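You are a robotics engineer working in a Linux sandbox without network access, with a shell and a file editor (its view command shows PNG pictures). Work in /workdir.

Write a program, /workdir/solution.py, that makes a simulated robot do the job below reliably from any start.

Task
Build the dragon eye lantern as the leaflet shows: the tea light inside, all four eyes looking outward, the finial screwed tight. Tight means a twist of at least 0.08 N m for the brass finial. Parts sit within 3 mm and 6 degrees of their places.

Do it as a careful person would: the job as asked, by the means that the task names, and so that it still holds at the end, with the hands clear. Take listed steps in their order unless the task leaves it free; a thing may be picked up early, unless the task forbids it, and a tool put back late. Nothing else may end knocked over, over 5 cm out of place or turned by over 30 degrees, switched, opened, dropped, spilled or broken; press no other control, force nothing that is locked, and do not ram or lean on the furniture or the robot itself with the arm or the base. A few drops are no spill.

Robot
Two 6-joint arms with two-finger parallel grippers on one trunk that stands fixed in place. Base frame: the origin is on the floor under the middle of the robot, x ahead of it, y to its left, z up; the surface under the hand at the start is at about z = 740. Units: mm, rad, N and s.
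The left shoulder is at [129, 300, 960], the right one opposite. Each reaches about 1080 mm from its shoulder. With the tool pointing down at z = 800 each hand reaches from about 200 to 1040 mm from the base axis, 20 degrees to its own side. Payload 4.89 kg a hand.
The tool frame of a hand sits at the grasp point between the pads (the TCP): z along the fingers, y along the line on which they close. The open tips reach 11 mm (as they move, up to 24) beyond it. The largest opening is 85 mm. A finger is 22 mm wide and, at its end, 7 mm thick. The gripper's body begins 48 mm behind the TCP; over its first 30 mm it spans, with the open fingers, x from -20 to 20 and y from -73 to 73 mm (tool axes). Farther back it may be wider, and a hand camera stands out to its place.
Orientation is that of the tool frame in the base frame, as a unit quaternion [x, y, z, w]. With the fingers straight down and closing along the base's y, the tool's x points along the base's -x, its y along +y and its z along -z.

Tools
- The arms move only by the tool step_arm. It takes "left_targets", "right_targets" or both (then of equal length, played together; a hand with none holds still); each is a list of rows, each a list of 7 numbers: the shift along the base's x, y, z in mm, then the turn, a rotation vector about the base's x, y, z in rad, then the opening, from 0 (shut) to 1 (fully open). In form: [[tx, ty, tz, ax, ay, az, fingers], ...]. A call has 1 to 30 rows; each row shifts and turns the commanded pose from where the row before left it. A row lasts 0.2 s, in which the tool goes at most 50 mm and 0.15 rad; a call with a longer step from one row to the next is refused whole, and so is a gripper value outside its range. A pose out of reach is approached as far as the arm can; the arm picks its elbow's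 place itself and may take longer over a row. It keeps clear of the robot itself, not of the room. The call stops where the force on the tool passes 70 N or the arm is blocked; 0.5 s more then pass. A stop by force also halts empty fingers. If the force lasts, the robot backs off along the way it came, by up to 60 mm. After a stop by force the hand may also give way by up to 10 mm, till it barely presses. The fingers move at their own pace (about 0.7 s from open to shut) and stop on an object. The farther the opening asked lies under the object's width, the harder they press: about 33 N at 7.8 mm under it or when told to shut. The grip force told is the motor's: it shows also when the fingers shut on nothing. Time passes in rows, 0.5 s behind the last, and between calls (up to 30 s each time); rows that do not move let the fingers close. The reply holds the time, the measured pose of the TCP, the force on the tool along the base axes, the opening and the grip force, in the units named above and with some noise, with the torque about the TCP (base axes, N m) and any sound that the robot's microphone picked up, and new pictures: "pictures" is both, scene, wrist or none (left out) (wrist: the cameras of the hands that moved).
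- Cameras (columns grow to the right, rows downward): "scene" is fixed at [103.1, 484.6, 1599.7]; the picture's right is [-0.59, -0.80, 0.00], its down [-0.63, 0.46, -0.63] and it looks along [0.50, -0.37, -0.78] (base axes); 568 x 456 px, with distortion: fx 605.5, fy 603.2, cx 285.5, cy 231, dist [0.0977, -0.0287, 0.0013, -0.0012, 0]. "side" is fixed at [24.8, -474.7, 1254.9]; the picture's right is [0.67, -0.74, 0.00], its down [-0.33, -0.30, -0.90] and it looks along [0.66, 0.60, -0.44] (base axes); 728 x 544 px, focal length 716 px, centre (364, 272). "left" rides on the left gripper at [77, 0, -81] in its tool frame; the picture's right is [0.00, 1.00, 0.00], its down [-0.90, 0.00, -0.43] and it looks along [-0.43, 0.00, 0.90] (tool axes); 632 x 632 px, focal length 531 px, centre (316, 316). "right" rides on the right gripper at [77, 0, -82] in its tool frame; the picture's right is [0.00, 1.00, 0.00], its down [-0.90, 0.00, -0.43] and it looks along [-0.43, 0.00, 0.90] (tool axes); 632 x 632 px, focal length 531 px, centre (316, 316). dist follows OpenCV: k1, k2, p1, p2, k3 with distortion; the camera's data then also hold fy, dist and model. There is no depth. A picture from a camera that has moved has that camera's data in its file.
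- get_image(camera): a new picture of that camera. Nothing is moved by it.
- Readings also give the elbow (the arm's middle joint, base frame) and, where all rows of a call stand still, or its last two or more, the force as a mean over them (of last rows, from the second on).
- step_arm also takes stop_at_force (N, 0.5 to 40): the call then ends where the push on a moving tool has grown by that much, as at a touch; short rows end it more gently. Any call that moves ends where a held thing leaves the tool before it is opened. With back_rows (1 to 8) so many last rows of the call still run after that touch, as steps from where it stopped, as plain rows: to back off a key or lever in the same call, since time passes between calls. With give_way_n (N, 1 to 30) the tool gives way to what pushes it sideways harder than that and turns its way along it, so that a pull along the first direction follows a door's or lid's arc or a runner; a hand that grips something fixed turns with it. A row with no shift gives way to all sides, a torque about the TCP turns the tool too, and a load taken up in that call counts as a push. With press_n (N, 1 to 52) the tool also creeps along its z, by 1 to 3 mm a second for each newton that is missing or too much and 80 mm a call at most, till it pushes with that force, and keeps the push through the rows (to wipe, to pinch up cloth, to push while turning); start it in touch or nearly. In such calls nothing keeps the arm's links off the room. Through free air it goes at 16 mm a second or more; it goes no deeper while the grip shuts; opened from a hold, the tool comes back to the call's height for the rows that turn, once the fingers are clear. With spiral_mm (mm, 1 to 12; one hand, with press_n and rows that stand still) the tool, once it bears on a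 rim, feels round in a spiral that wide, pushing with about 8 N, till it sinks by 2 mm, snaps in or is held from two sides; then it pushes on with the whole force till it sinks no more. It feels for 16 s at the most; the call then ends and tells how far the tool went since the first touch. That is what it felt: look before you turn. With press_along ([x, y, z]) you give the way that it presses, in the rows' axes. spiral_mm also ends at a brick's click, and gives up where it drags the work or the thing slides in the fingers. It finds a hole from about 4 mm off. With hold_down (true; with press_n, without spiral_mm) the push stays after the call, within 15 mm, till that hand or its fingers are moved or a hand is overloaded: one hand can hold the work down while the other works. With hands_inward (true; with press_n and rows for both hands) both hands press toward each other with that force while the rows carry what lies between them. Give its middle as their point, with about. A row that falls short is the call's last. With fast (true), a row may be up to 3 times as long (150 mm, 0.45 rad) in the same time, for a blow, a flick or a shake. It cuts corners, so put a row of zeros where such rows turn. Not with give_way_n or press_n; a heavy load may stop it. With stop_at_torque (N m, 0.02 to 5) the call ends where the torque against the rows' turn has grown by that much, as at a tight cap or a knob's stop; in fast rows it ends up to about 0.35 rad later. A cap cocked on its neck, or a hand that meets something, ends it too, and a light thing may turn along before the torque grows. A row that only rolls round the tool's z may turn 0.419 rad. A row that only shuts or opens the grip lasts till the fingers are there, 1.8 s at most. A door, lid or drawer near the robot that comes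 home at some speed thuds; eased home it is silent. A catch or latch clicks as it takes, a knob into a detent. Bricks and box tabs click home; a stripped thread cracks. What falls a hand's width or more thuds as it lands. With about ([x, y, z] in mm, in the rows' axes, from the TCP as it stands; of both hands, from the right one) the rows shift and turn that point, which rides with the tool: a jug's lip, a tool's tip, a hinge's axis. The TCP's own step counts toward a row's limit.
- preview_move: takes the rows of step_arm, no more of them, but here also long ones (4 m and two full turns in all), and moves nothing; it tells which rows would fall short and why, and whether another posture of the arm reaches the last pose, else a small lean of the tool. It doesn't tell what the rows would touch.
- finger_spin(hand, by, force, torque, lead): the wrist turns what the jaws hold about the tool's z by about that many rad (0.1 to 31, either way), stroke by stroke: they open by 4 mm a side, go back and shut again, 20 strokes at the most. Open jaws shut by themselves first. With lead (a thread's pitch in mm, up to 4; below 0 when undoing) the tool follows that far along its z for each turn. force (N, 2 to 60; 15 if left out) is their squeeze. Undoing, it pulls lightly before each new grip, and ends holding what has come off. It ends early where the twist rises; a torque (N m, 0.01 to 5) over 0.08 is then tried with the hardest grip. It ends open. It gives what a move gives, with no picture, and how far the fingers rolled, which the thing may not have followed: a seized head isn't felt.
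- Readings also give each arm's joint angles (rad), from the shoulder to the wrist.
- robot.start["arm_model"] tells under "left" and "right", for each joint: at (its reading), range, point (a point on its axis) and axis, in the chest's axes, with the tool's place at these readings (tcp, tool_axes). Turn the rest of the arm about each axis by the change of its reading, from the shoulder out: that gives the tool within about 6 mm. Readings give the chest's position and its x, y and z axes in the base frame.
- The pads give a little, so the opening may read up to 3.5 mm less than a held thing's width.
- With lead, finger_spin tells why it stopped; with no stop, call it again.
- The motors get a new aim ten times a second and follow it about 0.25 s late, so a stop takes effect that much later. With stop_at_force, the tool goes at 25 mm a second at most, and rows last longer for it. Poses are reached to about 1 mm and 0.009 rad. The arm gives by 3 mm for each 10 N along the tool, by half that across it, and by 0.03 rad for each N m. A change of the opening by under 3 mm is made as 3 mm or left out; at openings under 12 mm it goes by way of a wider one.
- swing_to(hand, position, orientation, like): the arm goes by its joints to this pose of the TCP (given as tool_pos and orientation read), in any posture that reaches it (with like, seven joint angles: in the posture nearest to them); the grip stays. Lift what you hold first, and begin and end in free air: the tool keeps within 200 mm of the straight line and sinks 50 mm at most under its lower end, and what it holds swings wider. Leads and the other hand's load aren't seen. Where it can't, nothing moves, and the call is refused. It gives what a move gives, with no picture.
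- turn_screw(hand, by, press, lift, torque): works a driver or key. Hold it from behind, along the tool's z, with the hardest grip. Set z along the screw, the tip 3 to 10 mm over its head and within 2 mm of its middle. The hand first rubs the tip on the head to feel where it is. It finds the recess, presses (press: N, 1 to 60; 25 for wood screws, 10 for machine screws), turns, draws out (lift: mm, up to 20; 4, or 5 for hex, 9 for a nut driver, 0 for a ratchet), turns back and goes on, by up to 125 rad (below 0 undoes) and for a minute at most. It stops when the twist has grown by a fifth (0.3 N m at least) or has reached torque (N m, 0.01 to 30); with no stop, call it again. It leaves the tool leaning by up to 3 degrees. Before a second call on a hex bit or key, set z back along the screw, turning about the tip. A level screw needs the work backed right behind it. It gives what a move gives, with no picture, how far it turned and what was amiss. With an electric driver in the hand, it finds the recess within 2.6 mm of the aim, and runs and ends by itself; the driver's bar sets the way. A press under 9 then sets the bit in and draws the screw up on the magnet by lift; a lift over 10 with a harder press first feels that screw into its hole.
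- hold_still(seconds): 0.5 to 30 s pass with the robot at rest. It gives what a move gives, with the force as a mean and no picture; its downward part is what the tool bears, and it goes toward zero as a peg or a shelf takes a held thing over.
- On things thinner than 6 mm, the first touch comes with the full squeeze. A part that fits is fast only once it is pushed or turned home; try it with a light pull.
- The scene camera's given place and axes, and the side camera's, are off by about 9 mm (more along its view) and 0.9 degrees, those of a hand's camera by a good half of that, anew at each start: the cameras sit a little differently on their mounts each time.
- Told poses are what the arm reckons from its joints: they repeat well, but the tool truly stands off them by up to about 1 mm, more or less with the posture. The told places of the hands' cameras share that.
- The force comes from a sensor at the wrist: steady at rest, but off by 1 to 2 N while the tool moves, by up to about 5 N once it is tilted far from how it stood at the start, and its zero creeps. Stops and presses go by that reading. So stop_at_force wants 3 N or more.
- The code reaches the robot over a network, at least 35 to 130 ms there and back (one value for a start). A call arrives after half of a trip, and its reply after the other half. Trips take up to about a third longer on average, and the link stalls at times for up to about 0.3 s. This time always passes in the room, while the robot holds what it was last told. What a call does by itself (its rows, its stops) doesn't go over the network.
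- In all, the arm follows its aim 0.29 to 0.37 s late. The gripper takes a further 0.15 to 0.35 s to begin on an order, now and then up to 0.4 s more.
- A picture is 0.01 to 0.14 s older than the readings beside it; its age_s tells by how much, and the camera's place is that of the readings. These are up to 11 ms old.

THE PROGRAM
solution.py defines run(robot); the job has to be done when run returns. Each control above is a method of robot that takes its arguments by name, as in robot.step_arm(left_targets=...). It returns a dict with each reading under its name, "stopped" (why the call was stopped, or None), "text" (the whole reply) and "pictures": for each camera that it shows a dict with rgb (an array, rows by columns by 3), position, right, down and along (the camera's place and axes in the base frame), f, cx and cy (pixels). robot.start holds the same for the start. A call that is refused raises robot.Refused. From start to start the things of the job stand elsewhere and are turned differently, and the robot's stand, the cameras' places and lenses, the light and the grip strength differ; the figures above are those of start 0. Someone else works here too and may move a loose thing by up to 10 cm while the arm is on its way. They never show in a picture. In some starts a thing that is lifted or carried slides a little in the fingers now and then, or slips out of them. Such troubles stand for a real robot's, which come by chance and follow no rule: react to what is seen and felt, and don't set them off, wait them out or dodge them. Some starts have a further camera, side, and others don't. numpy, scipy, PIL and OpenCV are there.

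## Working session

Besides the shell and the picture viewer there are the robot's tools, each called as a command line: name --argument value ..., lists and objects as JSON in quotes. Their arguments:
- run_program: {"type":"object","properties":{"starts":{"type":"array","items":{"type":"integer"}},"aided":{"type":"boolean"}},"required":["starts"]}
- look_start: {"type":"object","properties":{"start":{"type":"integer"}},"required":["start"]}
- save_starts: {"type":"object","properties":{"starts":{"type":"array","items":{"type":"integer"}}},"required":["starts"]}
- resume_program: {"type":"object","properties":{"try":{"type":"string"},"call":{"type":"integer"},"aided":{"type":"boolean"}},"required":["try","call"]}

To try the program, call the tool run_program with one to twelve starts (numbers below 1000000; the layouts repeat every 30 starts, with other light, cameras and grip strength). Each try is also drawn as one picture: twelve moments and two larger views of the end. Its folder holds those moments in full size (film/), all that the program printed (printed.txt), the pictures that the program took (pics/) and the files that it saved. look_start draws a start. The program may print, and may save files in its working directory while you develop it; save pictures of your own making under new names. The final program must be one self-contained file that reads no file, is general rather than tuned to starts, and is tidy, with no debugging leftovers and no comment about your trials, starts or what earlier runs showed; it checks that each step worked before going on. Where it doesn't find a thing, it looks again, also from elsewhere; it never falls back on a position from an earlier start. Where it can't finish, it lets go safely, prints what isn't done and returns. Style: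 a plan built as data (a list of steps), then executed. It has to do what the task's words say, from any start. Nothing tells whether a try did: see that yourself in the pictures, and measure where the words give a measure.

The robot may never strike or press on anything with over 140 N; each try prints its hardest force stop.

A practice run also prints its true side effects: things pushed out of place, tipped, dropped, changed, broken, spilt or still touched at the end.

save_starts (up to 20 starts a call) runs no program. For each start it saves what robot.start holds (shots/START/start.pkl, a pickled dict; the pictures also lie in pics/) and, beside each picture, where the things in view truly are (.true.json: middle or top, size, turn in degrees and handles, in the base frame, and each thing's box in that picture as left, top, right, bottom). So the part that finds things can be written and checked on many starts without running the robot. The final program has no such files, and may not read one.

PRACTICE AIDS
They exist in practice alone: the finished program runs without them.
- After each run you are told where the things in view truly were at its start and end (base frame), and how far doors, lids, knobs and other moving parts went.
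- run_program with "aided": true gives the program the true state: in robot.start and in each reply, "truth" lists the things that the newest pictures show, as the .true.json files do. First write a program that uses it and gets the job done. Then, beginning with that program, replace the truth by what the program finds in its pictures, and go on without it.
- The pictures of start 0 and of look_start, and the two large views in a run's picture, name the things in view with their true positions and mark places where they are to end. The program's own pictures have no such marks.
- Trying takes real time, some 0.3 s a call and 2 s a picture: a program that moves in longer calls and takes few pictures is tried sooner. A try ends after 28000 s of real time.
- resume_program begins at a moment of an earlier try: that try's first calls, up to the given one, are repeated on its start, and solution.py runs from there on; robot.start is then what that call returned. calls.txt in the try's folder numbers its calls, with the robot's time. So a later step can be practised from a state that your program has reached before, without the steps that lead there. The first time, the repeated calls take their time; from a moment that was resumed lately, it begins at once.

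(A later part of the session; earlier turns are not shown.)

View /workdir/v/a.png

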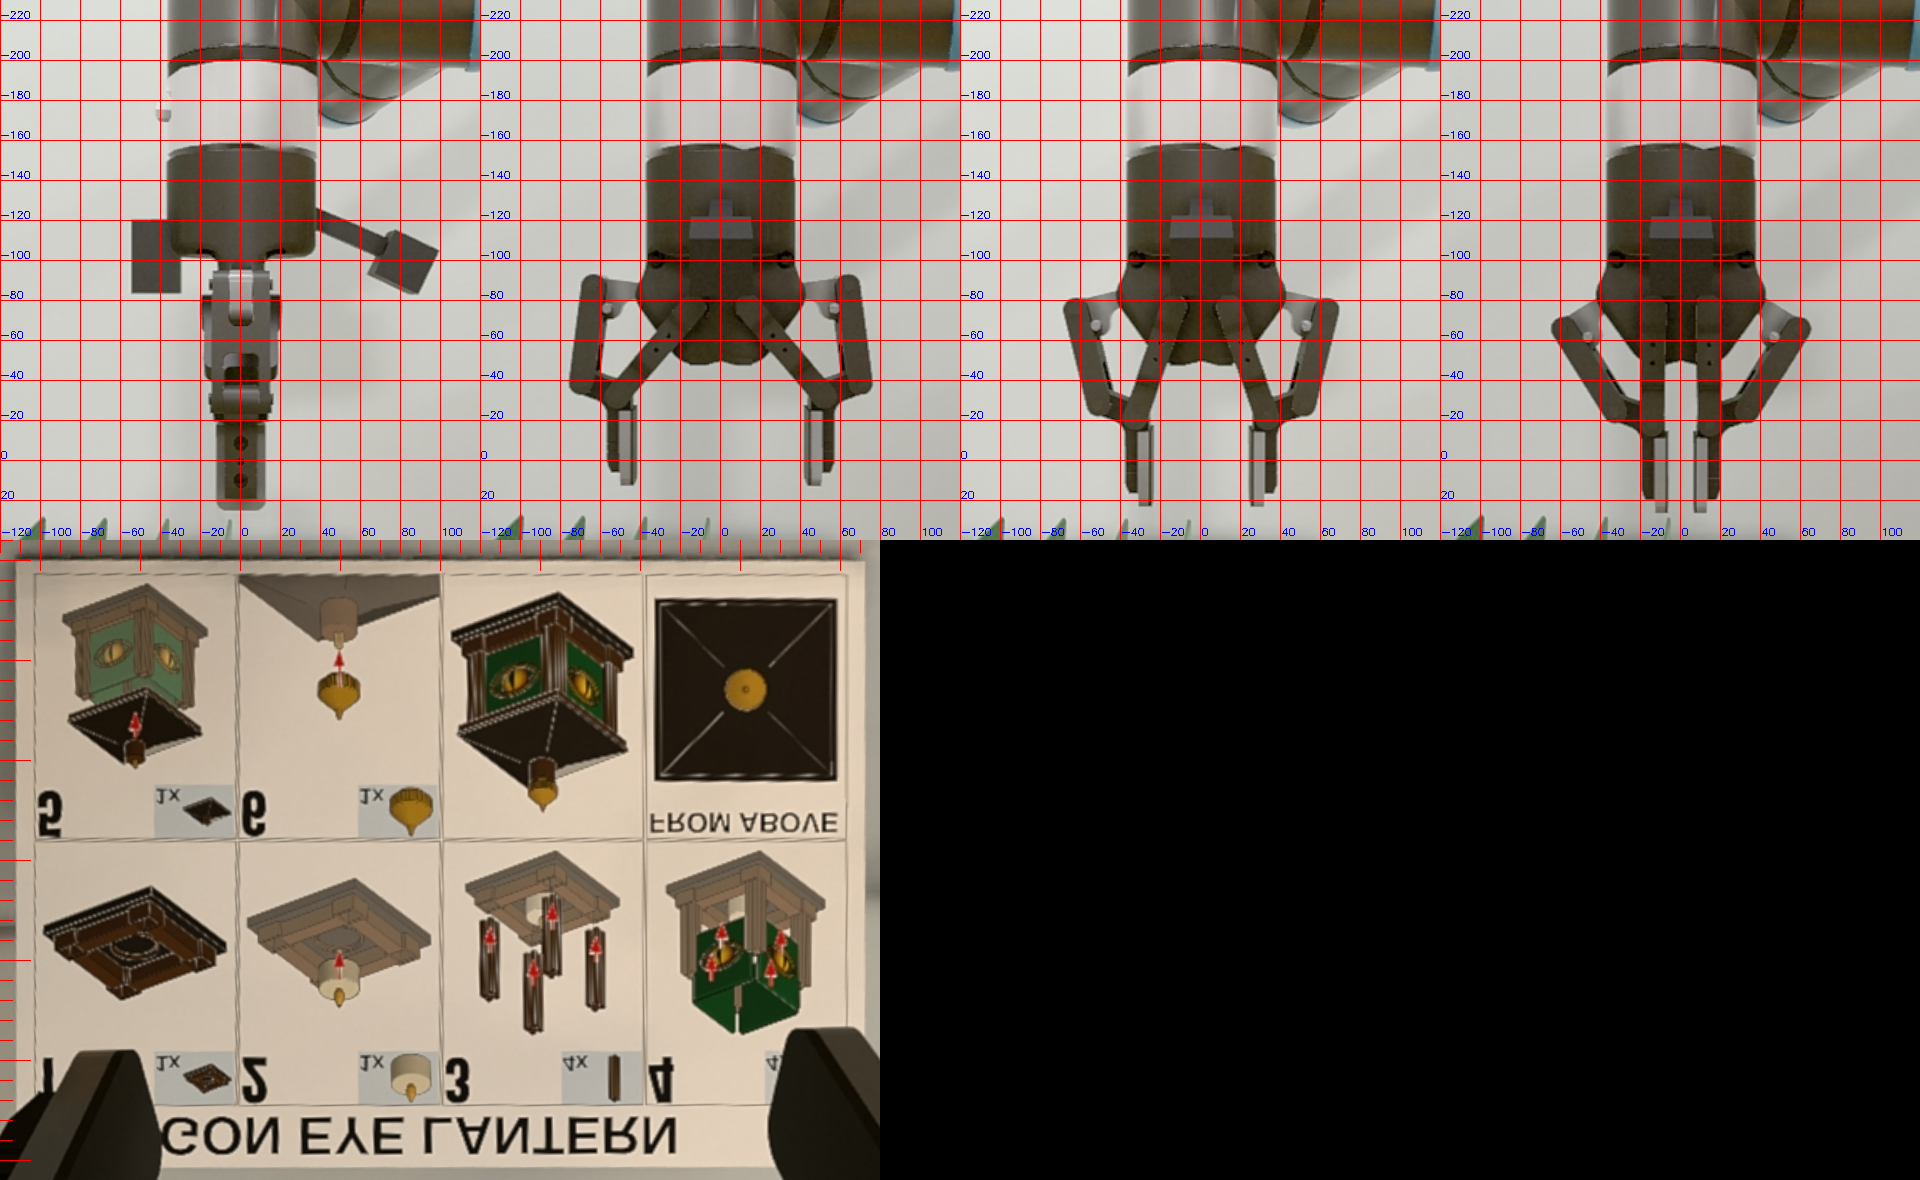

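```bash
cd /workdir && ls -la . src runs && cat src/a_geometry.py src/b_parts.py
```

```text
.:
total 124
drwxr-xr-x  8 agent agent  4096 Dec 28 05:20 .
drwxr-xr-x 22 root  root   4096 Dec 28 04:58 ..
-rw-r--r--  1 agent agent   867 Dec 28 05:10 dev_hooks.py
-rw-r--r--  1 agent agent  5851 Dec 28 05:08 devfit.py
-rw-r--r--  1 agent agent  1827 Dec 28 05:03 devlib.py
-rw-r--r--  1 agent agent  1724 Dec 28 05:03 explore1.py
-rw-r--r--  1 agent agent  4856 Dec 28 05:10 explore2.py
-rw-r--r--  1 agent agent  1643 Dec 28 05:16 explore3.py
-rw-r--r--  1 agent agent   446 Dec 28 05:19 explore4.py
-rw-r--r--  1 agent agent  1284 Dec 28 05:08 m_base.py
-rw-r--r--  1 agent agent  3537 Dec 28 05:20 m_hand.py
-rw-r--r--  1 agent agent  2041 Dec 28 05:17 m_rest.py
-rw-r--r--  1 agent agent  1776 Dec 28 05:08 m_roof.py
-rw-r--r--  1 agent agent   525 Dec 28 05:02 mont.py
drwxr-xr-x  2 agent agent  4096 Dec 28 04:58 pics
drwxr-xr-x  6 agent agent  4096 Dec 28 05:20 runs
drwxr-xr-x 32 agent agent  4096 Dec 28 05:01 shots
-rw-r--r--  1 agent agent 17311 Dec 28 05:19 solution.py
drwxr-xr-x  2 agent agent  4096 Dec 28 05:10 src
drwxr-xr-x  3 agent agent  4096 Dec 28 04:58 start0
-rw-r--r--  1 agent agent   562 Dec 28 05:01 summ.py
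-rw-r--r--  1 agent agent  1427 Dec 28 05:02 summ2.py
-rw-r--r--  1 agent agent   306 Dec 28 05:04 tomont.py
drwxr-xr-x  2 agent agent  4096 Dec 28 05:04 v
-rw-r--r--  1 agent agent   406 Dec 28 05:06 zoom.py

runs:
total 24
drwxr-xr-x 6 agent agent 4096 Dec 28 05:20 .
drwxr-xr-x 8 agent agent 4096 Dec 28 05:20 ..
drwxr-xr-x 4 agent agent 4096 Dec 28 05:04 003_start0
drwxr-xr-x 4 agent agent 4096 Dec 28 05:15 004_start0
drwxr-xr-x 4 agent agent 4096 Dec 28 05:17 005_start0
drwxr-xr-x 4 agent agent 4096 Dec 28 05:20 006_start0

src:
total 32
drwxr-xr-x 2 agent agent 4096 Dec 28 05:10 .
drwxr-xr-x 8 agent agent 4096 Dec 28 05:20 ..
-rw-r--r-- 1 agent agent 4335 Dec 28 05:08 a_geometry.py
-rw-r--r-- 1 agent agent 2346 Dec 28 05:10 b_parts.py
-rw-r--r-- 1 agent agent 6804 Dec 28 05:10 c_vision.py
-rw-r--r-- 1 agent agent 2513 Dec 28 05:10 d_hand.py
import itertools

import cv2
import numpy as np
from scipy.spatial import ConvexHull
from scipy.spatial.transform import Rotation

# ---------------------------------------------------------------- frames

X, Y, Z = np.eye(3)
QUARTER = np.pi / 2


def frame(position=(0, 0, 0), turn=(0, 0, 0)):
    """A 4x4 pose from a position and a rotation vector."""
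    pose = np.eye(4)
    pose[:3, :3] = cv2.Rodrigues(np.array(turn, float))[0]
    pose[:3, 3] = position
    return pose


def shift(x=0.0, y=0.0, z=0.0):
    return frame((x, y, z))


def spin(angle):
    return frame(turn=(0, 0, angle))


def inverse(pose):
    out = np.eye(4)
    out[:3, :3] = pose[:3, :3].T
    out[:3, 3] = -pose[:3, :3].T @ pose[:3, 3]
    return out


def apply(pose, points):
    return np.asarray(points, float) @ pose[:3, :3].T + pose[:3, 3]


def turn_of(pose):
    return Rotation.from_matrix(pose[:3, :3]).as_rotvec()


def yaw_of(pose):
    return np.arctan2(pose[1, 0], pose[0, 0])


def lean_of(pose):
    return np.arccos(np.clip(pose[2, 2], -1, 1))


def wrap(angle, period=2 * np.pi):
    return (angle + period / 2) % period - period / 2


def unit(vectors):
    return vectors / np.maximum(np.linalg.norm(vectors, axis=-1, keepdims=True), 1e-9)


# ---------------------------------------------------------------- shapes


def corners(x, y, z):
    """The corners of a box given by its three ranges."""
    return np.array(list(itertools.product(x, y, z)), float)


def square(half, z, half_y=None):
    half_y = half if half_y is None else half_y
    return np.array([[half, half_y, z], [-half, half_y, z], [-half, -half_y, z], [half, -half_y, z]], float)


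def circle(radius, z, count=24):
    a = np.arange(count) * 2 * np.pi / count
    return np.stack([radius * np.cos(a), radius * np.sin(a), np.full(count, float(z))], 1)


def loop(points):
    """The edges round a polygon."""
    return np.stack([points, np.roll(points, -1, 0)], 1)


def rim(radius, z, count=24):
    """The edges of a polygon whose sides stray evenly from a circle."""
    return loop(circle(radius * (1 + (np.pi / count) ** 2 / 3), z, count))


def four_ways(points):
    return [apply(spin(k * QUARTER), points) for k in range(4)]


class Shape:
    """Edges that show in a picture, cones that show their outline, and convex solids that hide things."""

    def __init__(self, edges, solids, cones=()):
        self.edges = np.concatenate([np.reshape(e, (-1, 2, 3)) for e in edges] or [np.zeros((0, 2, 3))])
        self.cones = cones
        self.solids = [np.asarray(s, float) for s in solids]
        self.planes = [np.unique(ConvexHull(s).equations.round(5), axis=0) for s in self.solids]
        self.points = np.concatenate(self.solids)
        self.middle = (self.points.min(0) + self.points.max(0)) / 2
        self.radius = np.linalg.norm(self.points - self.middle, axis=1).max()

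    def edges_from(self, eye):
        """The edges and the outlines of the cones, as seen from a point in the shape's frame."""
        found = [self.edges]
        for r0, z0, r1, z1 in self.cones:
            cosine = (r0 + (r1 - r0) * (eye[2] - z0) / (z1 - z0)) / max(np.hypot(*eye[:2]), 1e-6)
            if abs(cosine) < 1:
                for a in np.arctan2(eye[1], eye[0]) + np.arccos(cosine) * np.array([1, -1]):
                    c, s = np.cos(a), np.sin(a)
                    found.append([[[r0 * c, r0 * s, z0], [r1 * c, r1 * s, z1]]])
        return np.concatenate(found)

    def hides(self, points, eye, margin):
        """Which points are hidden from the eye by the solids, grown by margin."""
        hidden = np.zeros(len(points), bool)
        rays = eye - points
        along = np.clip(((self.middle - points) * rays).sum(1) / (rays ** 2).sum(1), 0, 1)
        near = np.flatnonzero(np.linalg.norm(points + along[:, None] * rays - self.middle, axis=1) < self.radius + 3)
        for planes in self.planes if len(near) else ():
            height = points[near] @ planes[:, :3].T + planes[:, 3] - margin
            rate = rays[near] @ planes[:, :3].T
            rate[np.abs(rate) < 1e-9] = 1e-9
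            crossing = -height / rate
            enter = np.where(rate < 0, crossing, 0).max(1).clip(0)
            leave = np.where(rate > 0, crossing, 1).min(1).clip(None, 1)
            hidden[near[enter < leave]] = True
        return hidden


# ---------------------------------------------------------------- the kit (mm; z = 0 is a part's foot)

PITCH = 42.0
FLOOR = 10.0
SILL = 28.0
BOARD = 12.0
POST_LENGTH = 100.0
PANE_HEIGHT = 83.0


def base_shape():
    corner = np.array([PITCH, PITCH, 0])
    edges = four_ways(loop(square(11.85, SILL) + corner)) + four_ways(loop(square(9.45, SILL) + corner))
    for y in (PITCH - 7.9, PITCH + 7.9):
        edges += four_ways([[-29, y, SILL - 0.3], [29, y, SILL - 0.3]])
    edges += [rim(23.1, 16)] + four_ways([[-58, 60.8, 9], [58, 60.8, 9]])
    solids = [corners((-60.8, 60.8), (-60.8, 60.8), (0, 9))]
    solids += four_ways(corners((-11.85, 11.85), (-11.85, 11.85), (0, SILL)) + corner)
    solids += four_ways(corners((-PITCH, PITCH), (PITCH - 7.9, PITCH + 7.9), (0, SILL - 0.3)))
    return Shape(edges, solids)


def light_shape():
    solids = [np.r_[circle(19, 0), circle(19, 22)], np.r_[circle(3, 22), circle(4.4, 31), [[0, 0, 43]]]]
    return Shape([rim(19, 22), rim(19, 0)], solids, [(19, 0, 19, 22)])


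def post_shape():
    edges = [[[x, y, 3], [x, y, 97]] for x, y in ((8, 8), (8, 2.25), (2.25, 8))]
    for z in (0, POST_LENGTH):
        edges += [[[7.3, 7.3, z], [7.3, 3.2, z]], [[7.3, 7.3, z], [3.2, 7.3, z]]]
    solid = np.r_[square(7.3, 0), square(8, 2), square(8, 98), square(7.3, POST_LENGTH)]
    return Shape(four_ways(edges), [solid])


def pane_shape():
    w, t, h = 37.5, 1.9, PANE_HEIGHT
    edges = [loop(square(w, 0, t)), loop(square(w, h, t)), np.stack([square(w, 0, t), square(w, h, t)], 1)]
    return Shape(edges, [corners((-w, w), (-t, t), (0, h))])


def roof_shape():
    eave, crown = square(57.1, 10.8), square(12.3, 35.5)
    solids = [np.r_[eave, crown], np.r_[circle(11.9, 35), circle(11.9, 53.6)], np.r_[circle(3, 53), circle(3, 64)]]
    return Shape([loop(eave), np.stack([eave, crown], 1), rim(11.9, 53.6)], solids, [(11.9, 35.5, 11.9, 53.6), (3, 54, 3, 64)])


def finial_shape():
    return Shape([rim(13.3, 0), rim(13.3, 12)], [np.r_[circle(13.3, 0), circle(13.3, 12), [[0, 0, 27]]]], [(13.3, 0, 13.3, 12)])


SHAPES = {"base": base_shape(), "light": light_shape(), "post": post_shape(), "pane": pane_shape(),
          "roof": roof_shape(), "finial": finial_shape()}


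class Thing:
    def __init__(self, kind, pose):
        self.kind, self.shape, self.pose = kind, SHAPES[kind], pose
```

```bash
cd /workdir && cat src/c_vision.py src/d_hand.py dev_hooks.py
```

```text
# ---------------------------------------------------------------- pictures


def camera_pose(picture):
    pose = np.eye(4)
    pose[:3, :3] = Rotation.from_matrix(np.stack([picture[k] for k in ("right", "down", "along")], 1)).as_matrix()
    pose[:3, 3] = picture["position"]
    return pose


def tip_reach(opening):
    """How far the finger tips stand beyond the TCP."""
    return 24.0 - 13.0 * (opening / 85.0) ** 2.6


def finger_shape(opening):
    tip = tip_reach(opening)
    sides = [np.r_[corners((-11, 11), (opening / 2, opening / 2 + 8), (-40, tip)),
                   corners((-14, 14), (opening / 2 + 5, opening / 2 + 22), (-60, tip - 25))] for _ in range(2)]
    return Shape([], [sides[0], sides[1] * [1, -1, 1]])


class View:
    """A picture of a hand's camera, with the place it was taken from."""

    def __init__(self, hand, picture):
        self.hand = hand
        self.image = np.asarray(picture["rgb"], np.float32)
        self.size = np.array(self.image.shape[1::-1])
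        self.focal = picture["f"]
        self.centre = np.array([picture["cx"], picture["cy"]]) - 0.5
        self.told = camera_pose(picture)
        self.tool = self.told @ inverse(hand.mount)
        self.fingers = finger_shape(hand.opening)

    @property
    def pose(self):
        return self.told @ self.hand.mount_error

    def project(self, points, pose=None):
        local = apply(inverse(self.pose if pose is None else pose), points)
        return local[..., :2] / np.maximum(local[..., 2:], 1.0) * self.focal + self.centre

    def shows(self, points, things):
        """Which points lie in the picture, hidden neither by the fingers nor by the things."""
        pixels, eye = self.project(points), self.pose[:3, 3]
        seen = ((pixels > 4) & (pixels < self.size - 5)).all(1)
        for shape, pose, margin in [(self.fingers, self.tool, 1.0)] + things:
            local = inverse(pose)
            seen[seen] = ~shape.hides(apply(local, points[seen]), apply(local, eye), margin)
        return seen

    def edge_samples(self, shape, pose, others):
        """Points along the visible edges (in the shape's frame), their pixels and the edges' normals there."""
        edges = shape.edges_from(apply(inverse(pose), self.pose[:3, 3]))
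        ends = self.project(apply(pose, edges))
        counts = np.minimum(np.linalg.norm(ends[:, 1] - ends[:, 0], axis=1) / 4 + 0.6, 120).astype(int)
        which = np.repeat(np.arange(len(edges)), counts)
        share = (np.arange(len(which)) - np.repeat(np.cumsum(counts) - counts, counts) + 0.5) / counts[which]
        points = edges[which, 0] + share[:, None] * (edges[which, 1] - edges[which, 0])
        seen = self.shows(apply(pose, points), [(shape, pose, -0.12)] + [(t.shape, t.pose, 0.4) for t in others])
        along = unit(ends[which, 1] - ends[which, 0])[seen]
        return points[seen], self.project(apply(pose, points[seen])), along @ [[0, 1], [-1, 0]]

    def find_edges(self, pixels, normals, reach):
        """The offset of the likeliest edge along each normal, and its contrast."""
        across = np.arange(-reach - 1.5, reach + 1.6, 0.5)
        along = np.linspace(-2.4, 2.4, 5)[:, None] * (normals @ [[0, 1], [-1, 0]])[:, None, None]
        grid = (pixels[:, None] + across[:, None] * normals[:, None])[:, :, None] + along
        grid = grid.reshape(len(pixels), -1, 2).astype(np.float32)
        profile = cv2.remap(self.image, grid, None, cv2.INTER_LINEAR, borderMode=cv2.BORDER_REPLICATE)
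        profile = profile.reshape(len(pixels), len(across), 5, 3).mean(2)
        step = np.linalg.norm(profile[:, 3:] - profile[:, :-3], axis=2)
        at = ((across[3:] + across[:-3]) / 2)[1:-1]
        before, middle, after = step[:, :-2], step[:, 1:-1], step[:, 2:]
        merit = np.where((middle >= before) & (middle > after), np.sqrt(middle) * np.exp(-(at / reach) ** 2), 0)
        best = np.arange(len(pixels)), merit.argmax(1)
        bend = np.minimum(before[best] - 2 * middle[best] + after[best], -1e-6)
        offset = at[best[1]] + 0.5 * np.clip(0.5 * (before[best] - after[best]) / bend, -0.5, 0.5)
        return offset, np.where(merit[best] > 0, middle[best], 0)


class Fit:
    """A fitted pose; match is the share of its visible edges that the pictures show."""

    def __init__(self, pose, match=0.0, samples=0, mount_error=None):
        self.pose, self.match, self.samples, self.mount_error = pose, match, samples, mount_error


def fit_edges(views, shape, pose, slack, reaches=(6, 4, 3, 2, 1.5), others=(), pivot=None, calibrate=False):
    """Moves a shape till its edges lie on those in the pictures.

    slack holds how far it may be off (three shifts, three turns) in the axes of the pose pivot. With
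    calibrate, the place of the camera on its hand is corrected as well.
    """
    pivot = pose if pivot is None else pivot
    hand, start_error = views[0].hand, views[0].hand.mount_error
    slack = np.r_[slack, [5, 5, 5, 0.01, 0.01, 0.01] if calibrate else np.zeros(6)]
    free = np.flatnonzero(slack)
    within = inverse(pivot) @ pose

    def unpack(state):
        change = np.zeros(12)
        change[free] = state * slack[free]
        return pivot @ frame(change[:3], change[3:6]) @ within, start_error @ frame(change[6:9], change[9:])

    def misses(state, found):
        placed, error = unpack(state)
        return np.concatenate([
            (view.project(apply(placed, points), view.told @ error if calibrate else None) * normals).sum(1) - line
            for view, points, normals, line, _ in found])

    state = np.zeros(len(free))
    for reach in reaches:
        found = []
        for view in views:
            points, pixels, normals = view.edge_samples(shape, unpack(state)[0], others)
            if len(points):
                offset, contrast = view.find_edges(pixels, normals, reach)
                found.append((view, points, normals, (pixels * normals).sum(1) + offset, contrast))
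        if not found:
            hand.mount_error = start_error
            return Fit(pose)
        contrast = np.concatenate([f[4] for f in found])
        miss = misses(state, found)
        slope = np.stack([(misses(state + 1e-3 * d, found) - miss) * 1e3 for d in np.eye(len(free))], 1)
        change = np.zeros(len(free))
        for _ in range(8):
            weight = np.minimum(contrast / 25, 1) / (1 + ((miss + slope @ change) / (0.3 * reach)) ** 2) ** 2 / 4
            change = -np.linalg.solve(slope.T @ (slope * weight[:, None]) + np.eye(len(free)),
                                      slope.T @ (weight * miss) + state)
        state = state + change
        hand.mount_error = unpack(state)[1]
    match = np.mean((np.abs(misses(state, found)) < 0.8) * np.clip(contrast / 12, 0, 1))
    return Fit(unpack(state)[0], match, len(contrast))


# ---------------------------------------------------------------- hands

DOWN = np.diag([-1.0, 1.0, -1.0, 1.0])
FULL_OPENING = 85.0


def pointing_down(position, yaw, lean=0.0):
    """The tool's pose with its camera behind it, seen in the direction yaw."""
    return shift(*position) @ spin(yaw) @ DOWN @ frame(turn=(0, lean, 0))


class Hand:
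    def __init__(self, robot, side):
        self.robot, self.side = robot, side
        self.read(robot.start)
        self.grip = self.opening
        tool = self.pose.copy()
        chest = np.transpose(robot.start["chest axes"])
        tool[:3, :3] = Rotation.from_matrix(chest @ np.transpose(robot.start["arm_model"][side]["tool_axes"])).as_matrix()
        self.mount = inverse(tool) @ camera_pose(robot.start["pictures"][side])
        self.mount_error = np.eye(4)

    def read(self, reply):
        self.reply = reply
        self.pose = frame(reply[self.side + "_tool_pos"], Rotation.from_quat(reply[self.side + "_orientation"]).as_rotvec())
        self.force = np.array(reply[self.side + "_wrist_force"])
        self.moment = np.array(reply[self.side + "_moment"])
        self.opening = reply[self.side + "_opening"]
        return reply

    def play(self, steps, **options):
        """Plays rows of shifts and turns; tells why they were stopped, if so."""
        rows = [[float(v) for v in step] + [self.grip / FULL_OPENING] for step in steps]
        for first in range(0, len(rows), 30):
            reply = self.read(self.robot.step_arm(**{self.side + "_targets": rows[first:first + 30]}, **options))
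            if reply["stopped"]:
                return reply["stopped"]
        return None

    def move(self, target, pace=45.0, **options):
        way = target[:3, 3] - self.pose[:3, 3]
        turn = turn_of(target @ inverse(self.pose))
        count = int(max(1, np.ceil(np.linalg.norm(way) / pace), np.ceil(np.linalg.norm(turn) / 0.14)))
        return self.play([np.r_[way, turn] / count] * count + [np.zeros(6)], **options)

    def set_grip(self, width):
        self.grip = float(np.clip(width, 0, FULL_OPENING))
        self.play([np.zeros(6)] * 2)

    def look(self):
        return View(self, self.robot.get_image(camera=self.side)["pictures"][self.side])

    def aimed_at(self, point, yaw, distance, lean=0.0):
        """The tool's pose that puts a point in the middle of the picture."""
        pose = pointing_down((0, 0, 0), yaw, lean)
        return shift(*(point - apply(pose @ self.mount, (0, 0, distance)))) @ pose


# ---- development hooks
import pickle
_count=[0]
TAG=['x']
_look=Hand.look
def _dev_look(self):
    rep=self.robot.get_image(camera=self.side);pic=rep['pictures'][self.side]
    v=View(self,pic);d=dict(pic)
    d.update(p=v.tool[:3,3],R=v.tool[:3,:3],w=self.opening,side=self.side,mount=self.mount,err=self.mount_error,truth=rep.get('truth'))
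    v.n=_count[0]
    pickle.dump(d,open(f'v_{_count[0]:03d}_{TAG[0]}.pkl','wb'));_count[0]+=1
    return v
Hand.look=_dev_look
np.set_printoptions(precision=2,suppress=True,linewidth=200)
def pp(T): return f'{T[:3,3]} rot {np.degrees(turn_of(T))}'
def st(h,tag=''):
    r=h.reply
    print(f"  {tag} t={r.get('time')} p={h.pose[:3,3]} F={h.force} M={h.moment} w={h.opening} gf={r.get(h.side+'_gripper_force')} stop={r['stopped']}",[l for l in r['text'].split('\n') if not l.startswith(('left','right','chest','time'))])
```

```bash
cd /workdir && cat explore2.py explore3.py explore4.py 2>/dev/null; cat mont.py tomont.py devfit.py
```

```text
def run(robot):
    L=Hand(robot,'left');R=Hand(robot,'right')
    print(pp(L.mount))
    T={}
    for t in robot.start['truth']: T.setdefault(t['name'],[]).append(t)
    def tp(n,i=0):
        t=T[n][i];return frame([*t['centre'][:2],t['foot_top_z'][0]],[0,0,np.radians(t['yaw'])])
    R.move(pointing_down((450,-300,1100),0))
    base=Thing('base',tp('lantern base'))
    c=apply(base.pose,(0,0,25));vs=[];TAG[0]='cal'
    for yaw,d,lean in((0,230,0),(1.2,230,0),(1.2,260,.44),(-1.2,260,.44),(-1.2,230,0),(0,300,-.3)):
        tg=L.aimed_at(c,yaw,d,lean);L.move(tg);print('err',pp(inverse(tg)@L.pose));vs.append(L.look());print('   by cam',pp(inverse(tg)@vs[-1].tool))
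    f=fit_edges(vs,base.shape,base.pose,[2,2,2,0,0,.03],(20,16,12,8,6,4,3,2,1.5,1.5),calibrate=True)
    base.pose=f.pose;print(pp(f.pose),f.match,pp(L.mount_error))
    def survey(th,c,yaws,d,slack):
        vs=[]
        for y in yaws: L.move(L.aimed_at(c,y,d));vs.append(L.look())
        f=fit_edges(vs,th.shape,th.pose,slack,(8,6,4,3,2,1.5));print(th.kind,pp(f.pose),f.match);th.pose=f.pose
    def up(z=960): L.move(shift(z=z-L.pose[2,3])@L.pose)
    def show(name,h):
        TAG[0]=name+'held';L.look()
        home=L.pose.copy()
        L.move(pointing_down((520,150,1010),0));L.look()
        c=apply(L.pose,(0,0,h));TAG[0]=name+'side'
        R.move(R.aimed_at(c,1.57,190,-1.13));R.look()
        L.move(pointing_down((520,150,1010),1.57));R.look()
        L.move(pointing_down((520,150,1010),0.6));R.look()
        L.move(frame(L.pose[:3,3],(-1.0,0,0))@pointing_down((0,0,0),0.3))
        c=apply(L.pose,(0,0,h));R.move(R.aimed_at(c,1.57,200,-1.4));R.look()
        R.move(shift(y=-150)@R.pose)
        L.move(pointing_down((520,150,1010),0));L.move(home)
    def pick(th,h,yaw,w):
        tg=pointing_down(apply(th.pose,(0,0,h)),yaw)
        L.grip=w;L.move(shift(z=60)@tg);L.move(tg,pace=15,stop_at_force=6);st(L,'down');L.move(tg);st(L,'down2')
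        TAG[0]=th.kind+'open';L.look()
        L.set_grip(0);st(L,'shut');TAG[0]=th.kind+'shut';L.look();L.move(shift(z=20)@L.pose,pace=5);st(L,'lift');up();st(L,'up')
        return tg
    def putback(tg,w):
        L.move(shift(z=30)@tg);L.move(shift(z=30)@tg);L.move(tg,pace=10,stop_at_force=6);st(L,'back');L.set_grip(w);up()
    up();fin=Thing('finial',tp('brass finial'));TAG[0]='finial'
    survey(fin,apply(fin.pose,(0,0,10)),(0,1),190,[2,2,0,0,0,0])
    tg=pick(fin,26,1.57,45);show('finial',15);putback(tg,45)
    roof=Thing('roof',tp('lantern roof'));TAG[0]='roof';L.grip=85
    R.move(pointing_down((350,-500,1100),0))
    L.move(L.aimed_at(apply(roof.pose,(0,0,30)),0,300))
    survey(roof,apply(roof.pose,(0,0,30)),(0,-1),230,[2,2,0,0,0,.03])
    tg=pick(roof,61,-0.68,45)
    TAG[0]='roofheld';L.look()
    L.move(pointing_down((520,150,1010),0))
    c=apply(L.pose,(0,0,45));TAG[0]='roofside'
    R.move(R.aimed_at(c,1.57,230,-1.13));R.look()
    L.move(frame(L.pose[:3,3],(-1.0,0,0))@pointing_down((0,0,0),0.0))
    c=apply(L.pose,(0,0,55));R.move(R.aimed_at(c,1.57,220,-1.5));R.look()
    R.move(R.aimed_at(c,1.2,220,-1.2));R.look()
    R.move(R.aimed_at(c,1.9,220,-1.5));R.look()
    R.move(pointing_down((350,-500,1100),0))
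    L.move(pointing_down((520,150,1010),0));L.move(shift(z=150)@tg);putback(tg,45)
    L.grip=85;L.move(pointing_down((450,100,1010),0))
    post=Thing('post',tp('grooved post'));TAG[0]='post'
    survey(post,apply(post.pose,(0,0,80)),(-.7,.9),170,[2,2,0,0.01,0.01,.03])
    tg=pick(post,98,wrap(yaw_of(post.pose),QUARTER),35);show('post',55)
    a=wrap(yaw_of(base.pose),QUARTER);B=frame(base.pose[:3,3],(0,0,a))
    held=inverse(tg)@post.pose
    tg=pointing_down(apply(B,(-42,-42,10+98)),a)
    L.move(shift(z=60)@tg);L.move(shift(z=24)@tg,pace=10);L.move(shift(z=24)@tg);TAG[0]='posthover';v=L.look()
    p=Thing('post',v.tool@held)
    f=fit_edges([v],p.shape,p.pose,[1,1,1,.01,.01,.01]);p.pose=f.pose;print('held',pp(inverse(v.tool@held)@f.pose),f.match)
    f=fit_edges([v],base.shape,base.pose,[1,1,.3,0,0,.01],others=[p]);print('base',pp(f.pose),f.match)
    a=wrap(yaw_of(f.pose),QUARTER);B=frame(f.pose[:3,3],(0,0,a))
    d=apply(B,(-42,-42,0))-p.pose[:3,3];print('d',d)
    L.play([[d[0],d[1],0,0,0,0],[0]*6]);st(L,'aligned')
    for i in range(16):
        L.play([[0,0,-2,0,0,0],[0]*6]);st(L,f'in{i}')
        if L.force[2]>25: break
    L.play([[0,0,6,0,0,0],[0]*6,[0]*6]);st(L,'relax')
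    L.play([[0,0,2,0,0,0],[0]*6,[0]*6]);st(L,'pull')
    L.play([[0,0,-3,0,0,0],[0]*6,[0]*6]);st(L,'again')
    TAG[0]='postin';L.look();L.set_grip(35);st(L,'open');L.look();up(900);L.look()
    survey(p,apply(p.pose,(0,0,60)),(-.7,.9),200,[2,2,2,0.02,0.02,.03])
    up()
    pane=Thing('pane',tp('eye pane'));TAG[0]='pane'
    survey(pane,apply(pane.pose,(0,0,70)),(0,-.7,-1.4),170,[3,3,1,0.05,0.01,.03])
    tg=pick(pane,80,yaw_of(pane.pose),25);show('pane',40);putback(tg,25)
def run(robot):
    L=Hand(robot,'left');R=Hand(robot,'right')
    tg=pointing_down((600,200,950),0.3)
    cmd=L.pose.copy()
    def rep(tag):
        v=_look(L);d=v.tool@inverse(cmd)
        print(f'{tag:8s} read-cmd',L.pose[:3,3]-cmd[:3,3],'cam-cmd',v.tool[:3,3]-cmd[:3,3],np.degrees(turn_of(d)))
    def go(t,pace=45,z=1):
        nonlocal cmd
        way=t[:3,3]-cmd[:3,3];turn=turn_of(t@inverse(cmd))
        n=int(max(1,np.ceil(np.linalg.norm(way)/pace),np.ceil(np.linalg.norm(turn)/0.14)))
        L.play([np.r_[way,turn]/n]*n+[np.zeros(6)]*z);cmd=t
    rep('start');go(tg);rep('moved')
    for i in range(3): go(cmd);rep('still')
    for i in range(5): go(shift(x=.3)@cmd);rep('+x')
    for i in range(5): go(shift(x=-.3)@cmd);rep('-x')
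    for i in range(4): go(shift(y=.3)@cmd);rep('+y')
    for i in range(4): go(shift(y=-.3)@cmd);rep('-y')
    for i in range(5): go(shift(z=-4)@cmd);rep('-z')
    for i in range(2): go(shift(z=-20)@cmd,5);rep('-zz')
    for i in range(2): go(shift(z=20)@cmd,5);rep('+zz')
    for i in range(3): go(cmd@frame(turn=(0.003,0,0)));rep('rx')
    go(pointing_down((700,100,900),-1.3));rep('far');go(cmd);rep('still')
    go(pointing_down((500,400,900),1.3),z=0);rep('far0');go(cmd);rep('still')
    go(tg);rep('back');go(cmd);rep('still')
    r=robot.preview_move(left_targets=[[400,-400,0,0,0,0,1],[0,0,0,0,0,3,1]]);print({k:v for k,v in r.items() if k!='truth'})
    r=robot.preview_move(left_targets=[[0,0,0,0,0,3,1]]);print({k:v for k,v in r.items() if k!='truth'})
    r=robot.preview_move(left_targets=[[10,0,0,0,0,.3,1]]);print({k:v for k,v in r.items() if k!='truth'})
    print(L.reply.keys())
def run(robot):
    L=Hand(robot,'left');R=Hand(robot,'right')
    out=[]
    L.move(pointing_down((520,200,930),0));c=apply(L.pose,(0,0,-90))
    R.move(shift(y=-100)@R.pose);R.move(R.aimed_at(c,1.57,380,-1.13))
    for yaw,w in((0,85),(1.57,85),(1.57,48),(1.57,12)):
        L.grip=w;L.move(pointing_down((520,200,930),yaw));L.move(pointing_down((520,200,930),yaw));R.look();out.append(L.pose.copy())
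    pickle.dump(out,open('left.pkl','wb'))
import sys,cv2,numpy as np
def mont(ims,cols,size=None):
    if size: ims=[cv2.resize(i,size,interpolation=cv2.INTER_AREA) for i in ims]
    h=max(i.shape[0] for i in ims);w=max(i.shape[1] for i in ims)
    rows=(len(ims)+cols-1)//cols
    o=np.zeros((rows*h,cols*w,3),np.uint8)
    for k,i in enumerate(ims): o[k//cols*h:k//cols*h+i.shape[0],k%cols*w:k%cols*w+i.shape[1]]=i
    return o
if __name__=='__main__':
    out=sys.argv[1];cols=int(sys.argv[2])
    cv2.imwrite(out,mont([cv2.imread(f) for f in sys.argv[3:]],cols))
import sys,pickle,glob,cv2
from mont import mont
out=sys.argv[1];cols=int(sys.argv[2])
ims=[]
for f in sys.argv[3:]:
    d=pickle.load(open(f,'rb'));i=cv2.cvtColor(d['rgb'],cv2.COLOR_RGB2BGR).copy()
    cv2.putText(i,f.split('/')[-1],(5,15),0,0.5,(0,0,255),1);ims.append(i)
cv2.imwrite(out,mont(ims,cols))
# dev-only: bundle adjustment with shape parameters
import pickle,glob,sys
exec(open('/workdir/src/a_geometry.py').read())
from mont import mont
class V:
    def __init__(s,f):
        d=pickle.load(open(f,'rb')) if isinstance(f,str) else f
        s.d=d;s.img=d['rgb'].astype(np.float32);s.f=d['f'];s.c=np.array([d['cx'],d['cy']])-0.5
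        T=np.eye(4);T[:3,:3]=Rotation.from_matrix(np.stack([d['right'],d['down'],d['along']],1)).as_matrix();T[:3,3]=d['position'];s.told=T
        s.tool=np.eye(4);s.tool[:3,:3]=d['R'];s.tool[:3,3]=d['p'];s.w=d['w'];s.side=d['side']
    def proj(s,cam,P,fs=1):
        q=apply(inverse(cam),P);return q[...,:2]/q[...,2:]*s.f*fs+s.c
def fingers(w):
    return Shape([], [corners((-12,12),(sg*w/2,sg*(w/2+25)),(-60,25-13*(w/85)**3)) for sg in(1,-1)])
def search(img,u,n,r):
    t=np.stack([-n[:,1],n[:,0]],1);s=np.arange(-r-1.5,r+1.6,0.5);k=np.array([-2,-1,0,1,2.])*1.2
    g=u[:,None,None]+s[None,:,None,None]*n[:,None,None]+k[None,None,:,None]*t[:,None,None]
    g=g.reshape(len(u),-1,2).astype(np.float32)
    p=cv2.remap(img,g[...,0],g[...,1],cv2.INTER_LINEAR,borderMode=cv2.BORDER_REPLICATE).reshape(len(u),len(s),5,3).mean(2)
    d=np.linalg.norm(p[:,3:]-p[:,:-3],axis=2);s=(s[3:]+s[:-3])/2
    pk=(d[:,1:-1]>=d[:,:-2])&(d[:,1:-1]>d[:,2:])
    sc=np.where(pk,np.sqrt(d[:,1:-1])*np.exp(-(s[1:-1]/r)**2),0);i=sc.argmax(1)+1;a=np.arange(len(u))
    l,m,h=d[a,i-1],d[a,i],d[a,i+1]
    off=s[i]+0.5*np.clip(0.5*(l-h)/np.minimum(l-2*m+h,-1e-6),-.5,.5)
    return off,np.where(sc.max(1)>0,m,0)
def bundle(views,model,x0,sig,reaches=(10,6,4,3,2,2,1.5,1.5),verbose=True,draw=None,zoomk=2):
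    # model(params,view)-> list of (shape,pose); params contain 'm<side>0..5' mount
    names=[k for k in x0 if sig.get(k,0)>0];x=dict(x0)
    def cam(x,i,v): return frame([x.get(f'v{i}_{j}',0) for j in range(3)])@v.told@frame([x.get(f'm{v.side}{j}',0) for j in range(3)],[x.get(f'm{v.side}{j}',0) for j in range(3,6)])
    for r in reaches:
        obs=[]
        for i,v in enumerate(views):
            C=cam(x,i,v);bodies=model(x,v);o=[]
            for sh,T in bodies:
                E=apply(T,sh.edges_from(apply(inverse(T),C[:3,3])))
                if not len(E): o.append(None);continue
                U=v.proj(C,E,x.get('fs',1));L=np.linalg.norm(U[:,1]-U[:,0],axis=1);cnt=np.minimum(np.round(L/5).astype(int),200)
                idx=np.repeat(np.arange(len(E)),cnt);t=np.concatenate([(np.arange(c)+.5)/c for c in cnt if c]+[[]])
                P=E[idx,0]+t[:,None]*(E[idx,1]-E[idx,0]);u=v.proj(C,P,x.get('fs',1));d=unit(U[idx,1]-U[idx,0]);n=np.stack([-d[:,1],d[:,0]],1)
                ok=(u>4).all(1)&(u<627).all(1)
                for s2,T2 in bodies: ok&=~s2.hides(apply(inverse(T2),P),apply(inverse(T2),C[:3,3]),-0.15)
                if not x.get('nofinger'): ok&=~fingers(v.w).hides(apply(inverse(v.tool),P),apply(inverse(v.tool),C[:3,3]),1)
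                if not ok.any(): o.append(None);continue
                idx,t,u,n=idx[ok],t[ok],u[ok],n[ok];off,m=search(v.img,u,n,r)
                o.append((idx,t,n,(u*n).sum(1)+off,np.clip(m/25,0,1),len(E)))
            obs.append(o)
        def res(x):
            out=[];cache=None
            for i,v in enumerate(views):
                C=cam(x,i,v)
                for (sh,T),o in zip(model(x,v),obs[i]):
                    if o is None: continue
                    idx,t,n,c,w,ne=o
                    E=apply(T,sh.edges_from(apply(inverse(T),C[:3,3])))
                    idx=np.minimum(idx,len(E)-1)
                    out.append((v.proj(C,E[idx,0]+t[:,None]*(E[idx,1]-E[idx,0]),x.get('fs',1))*n).sum(1)-c)
            return out
        w0=np.concatenate([o[4] for oo in obs for o in oo if o is not None])
        e=np.concatenate(res(x));J=np.stack([(np.concatenate(res({**x,k:x[k]+sig[k]*1e-3}))-e)/1e-3 for k in names],1)
        z=np.array([(x[k]-x0[k])/sig[k] for k in names]);dz=np.zeros(len(names))
        for it in range(8):
            ee=e+J@dz;w=w0/(1+(ee/(r*0.25))**2)**2/4
            H=J.T@(J*w[:,None])+np.eye(len(names));dz=-np.linalg.solve(H,J.T@(w*e)+z)
        for k,d in zip(names,dz): x[k]+=d*sig[k]
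    rr=res(x)
    if verbose:
        sd=np.sqrt(np.diag(np.linalg.inv(H)))
        print('  '.join(f'{k}={x[k]:.{4 if sig[k]<.3 else 2}f}({sd[i]*sig[k]:.2g})' for i,k in enumerate(names)))
        print('median |res|',[round(float(np.median(np.abs(q))),2) for q in rr])
    if draw:
        ims=[]
        for i,v in enumerate(views):
            C=cam(x,i,v);k=zoomk;im=cv2.resize((255*(v.img[...,::-1]/255)**.7).astype(np.uint8),None,fx=k,fy=k,interpolation=cv2.INTER_CUBIC);allu=[]
            for (sh,T),o in zip(model(x,v),obs[i]):
                if o is None: continue
                idx,t,n,c,w,ne=o;E=apply(T,sh.edges_from(apply(inverse(T),C[:3,3])));idx=np.minimum(idx,len(E)-1)
                u=v.proj(C,E[idx,0]+t[:,None]*(E[idx,1]-E[idx,0]),x.get('fs',1));ee=(u*n).sum(1)-c;allu.append(u)
                for a,b,ww in zip(u,ee,w): cv2.circle(im,tuple(np.round(((a+.5)*k-.5)*8).astype(int)),8,(0,255,0) if abs(b)<.5 and ww>.2 else (0,0,255) if ww>.2 else (255,0,0),-1,cv2.LINE_AA,3)
            if allu:
                u=np.concatenate(allu);c=(u.min(0)+u.max(0))/2*k;h=int(max(np.ptp(u,axis=0))*k/2+12)
                im=cv2.resize(cv2.getRectSubPix(im,(2*h,2*h),tuple(c)),(630,630),interpolation=cv2.INTER_AREA)
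            else: im=cv2.resize(im,(630,630))
            ims.append(im)
        cv2.imwrite(draw,mont(ims[:6],3))
    return x
def mountp(side,x0,sig,s=1):
    for j in range(6): x0[f'm{side}{j}']=x0.get(f'm{side}{j}',0.);sig[f'm{side}{j}']=s*(5 if j<3 else .01)
import functools
def cached(fn):
    memo={}
    def g(x,keys):
        k=tuple(x[q] for q in keys)
        if k not in memo:
            if len(memo)>200: memo.clear()
            memo[k]=fn(*k)
        return memo[k]
    return g
```

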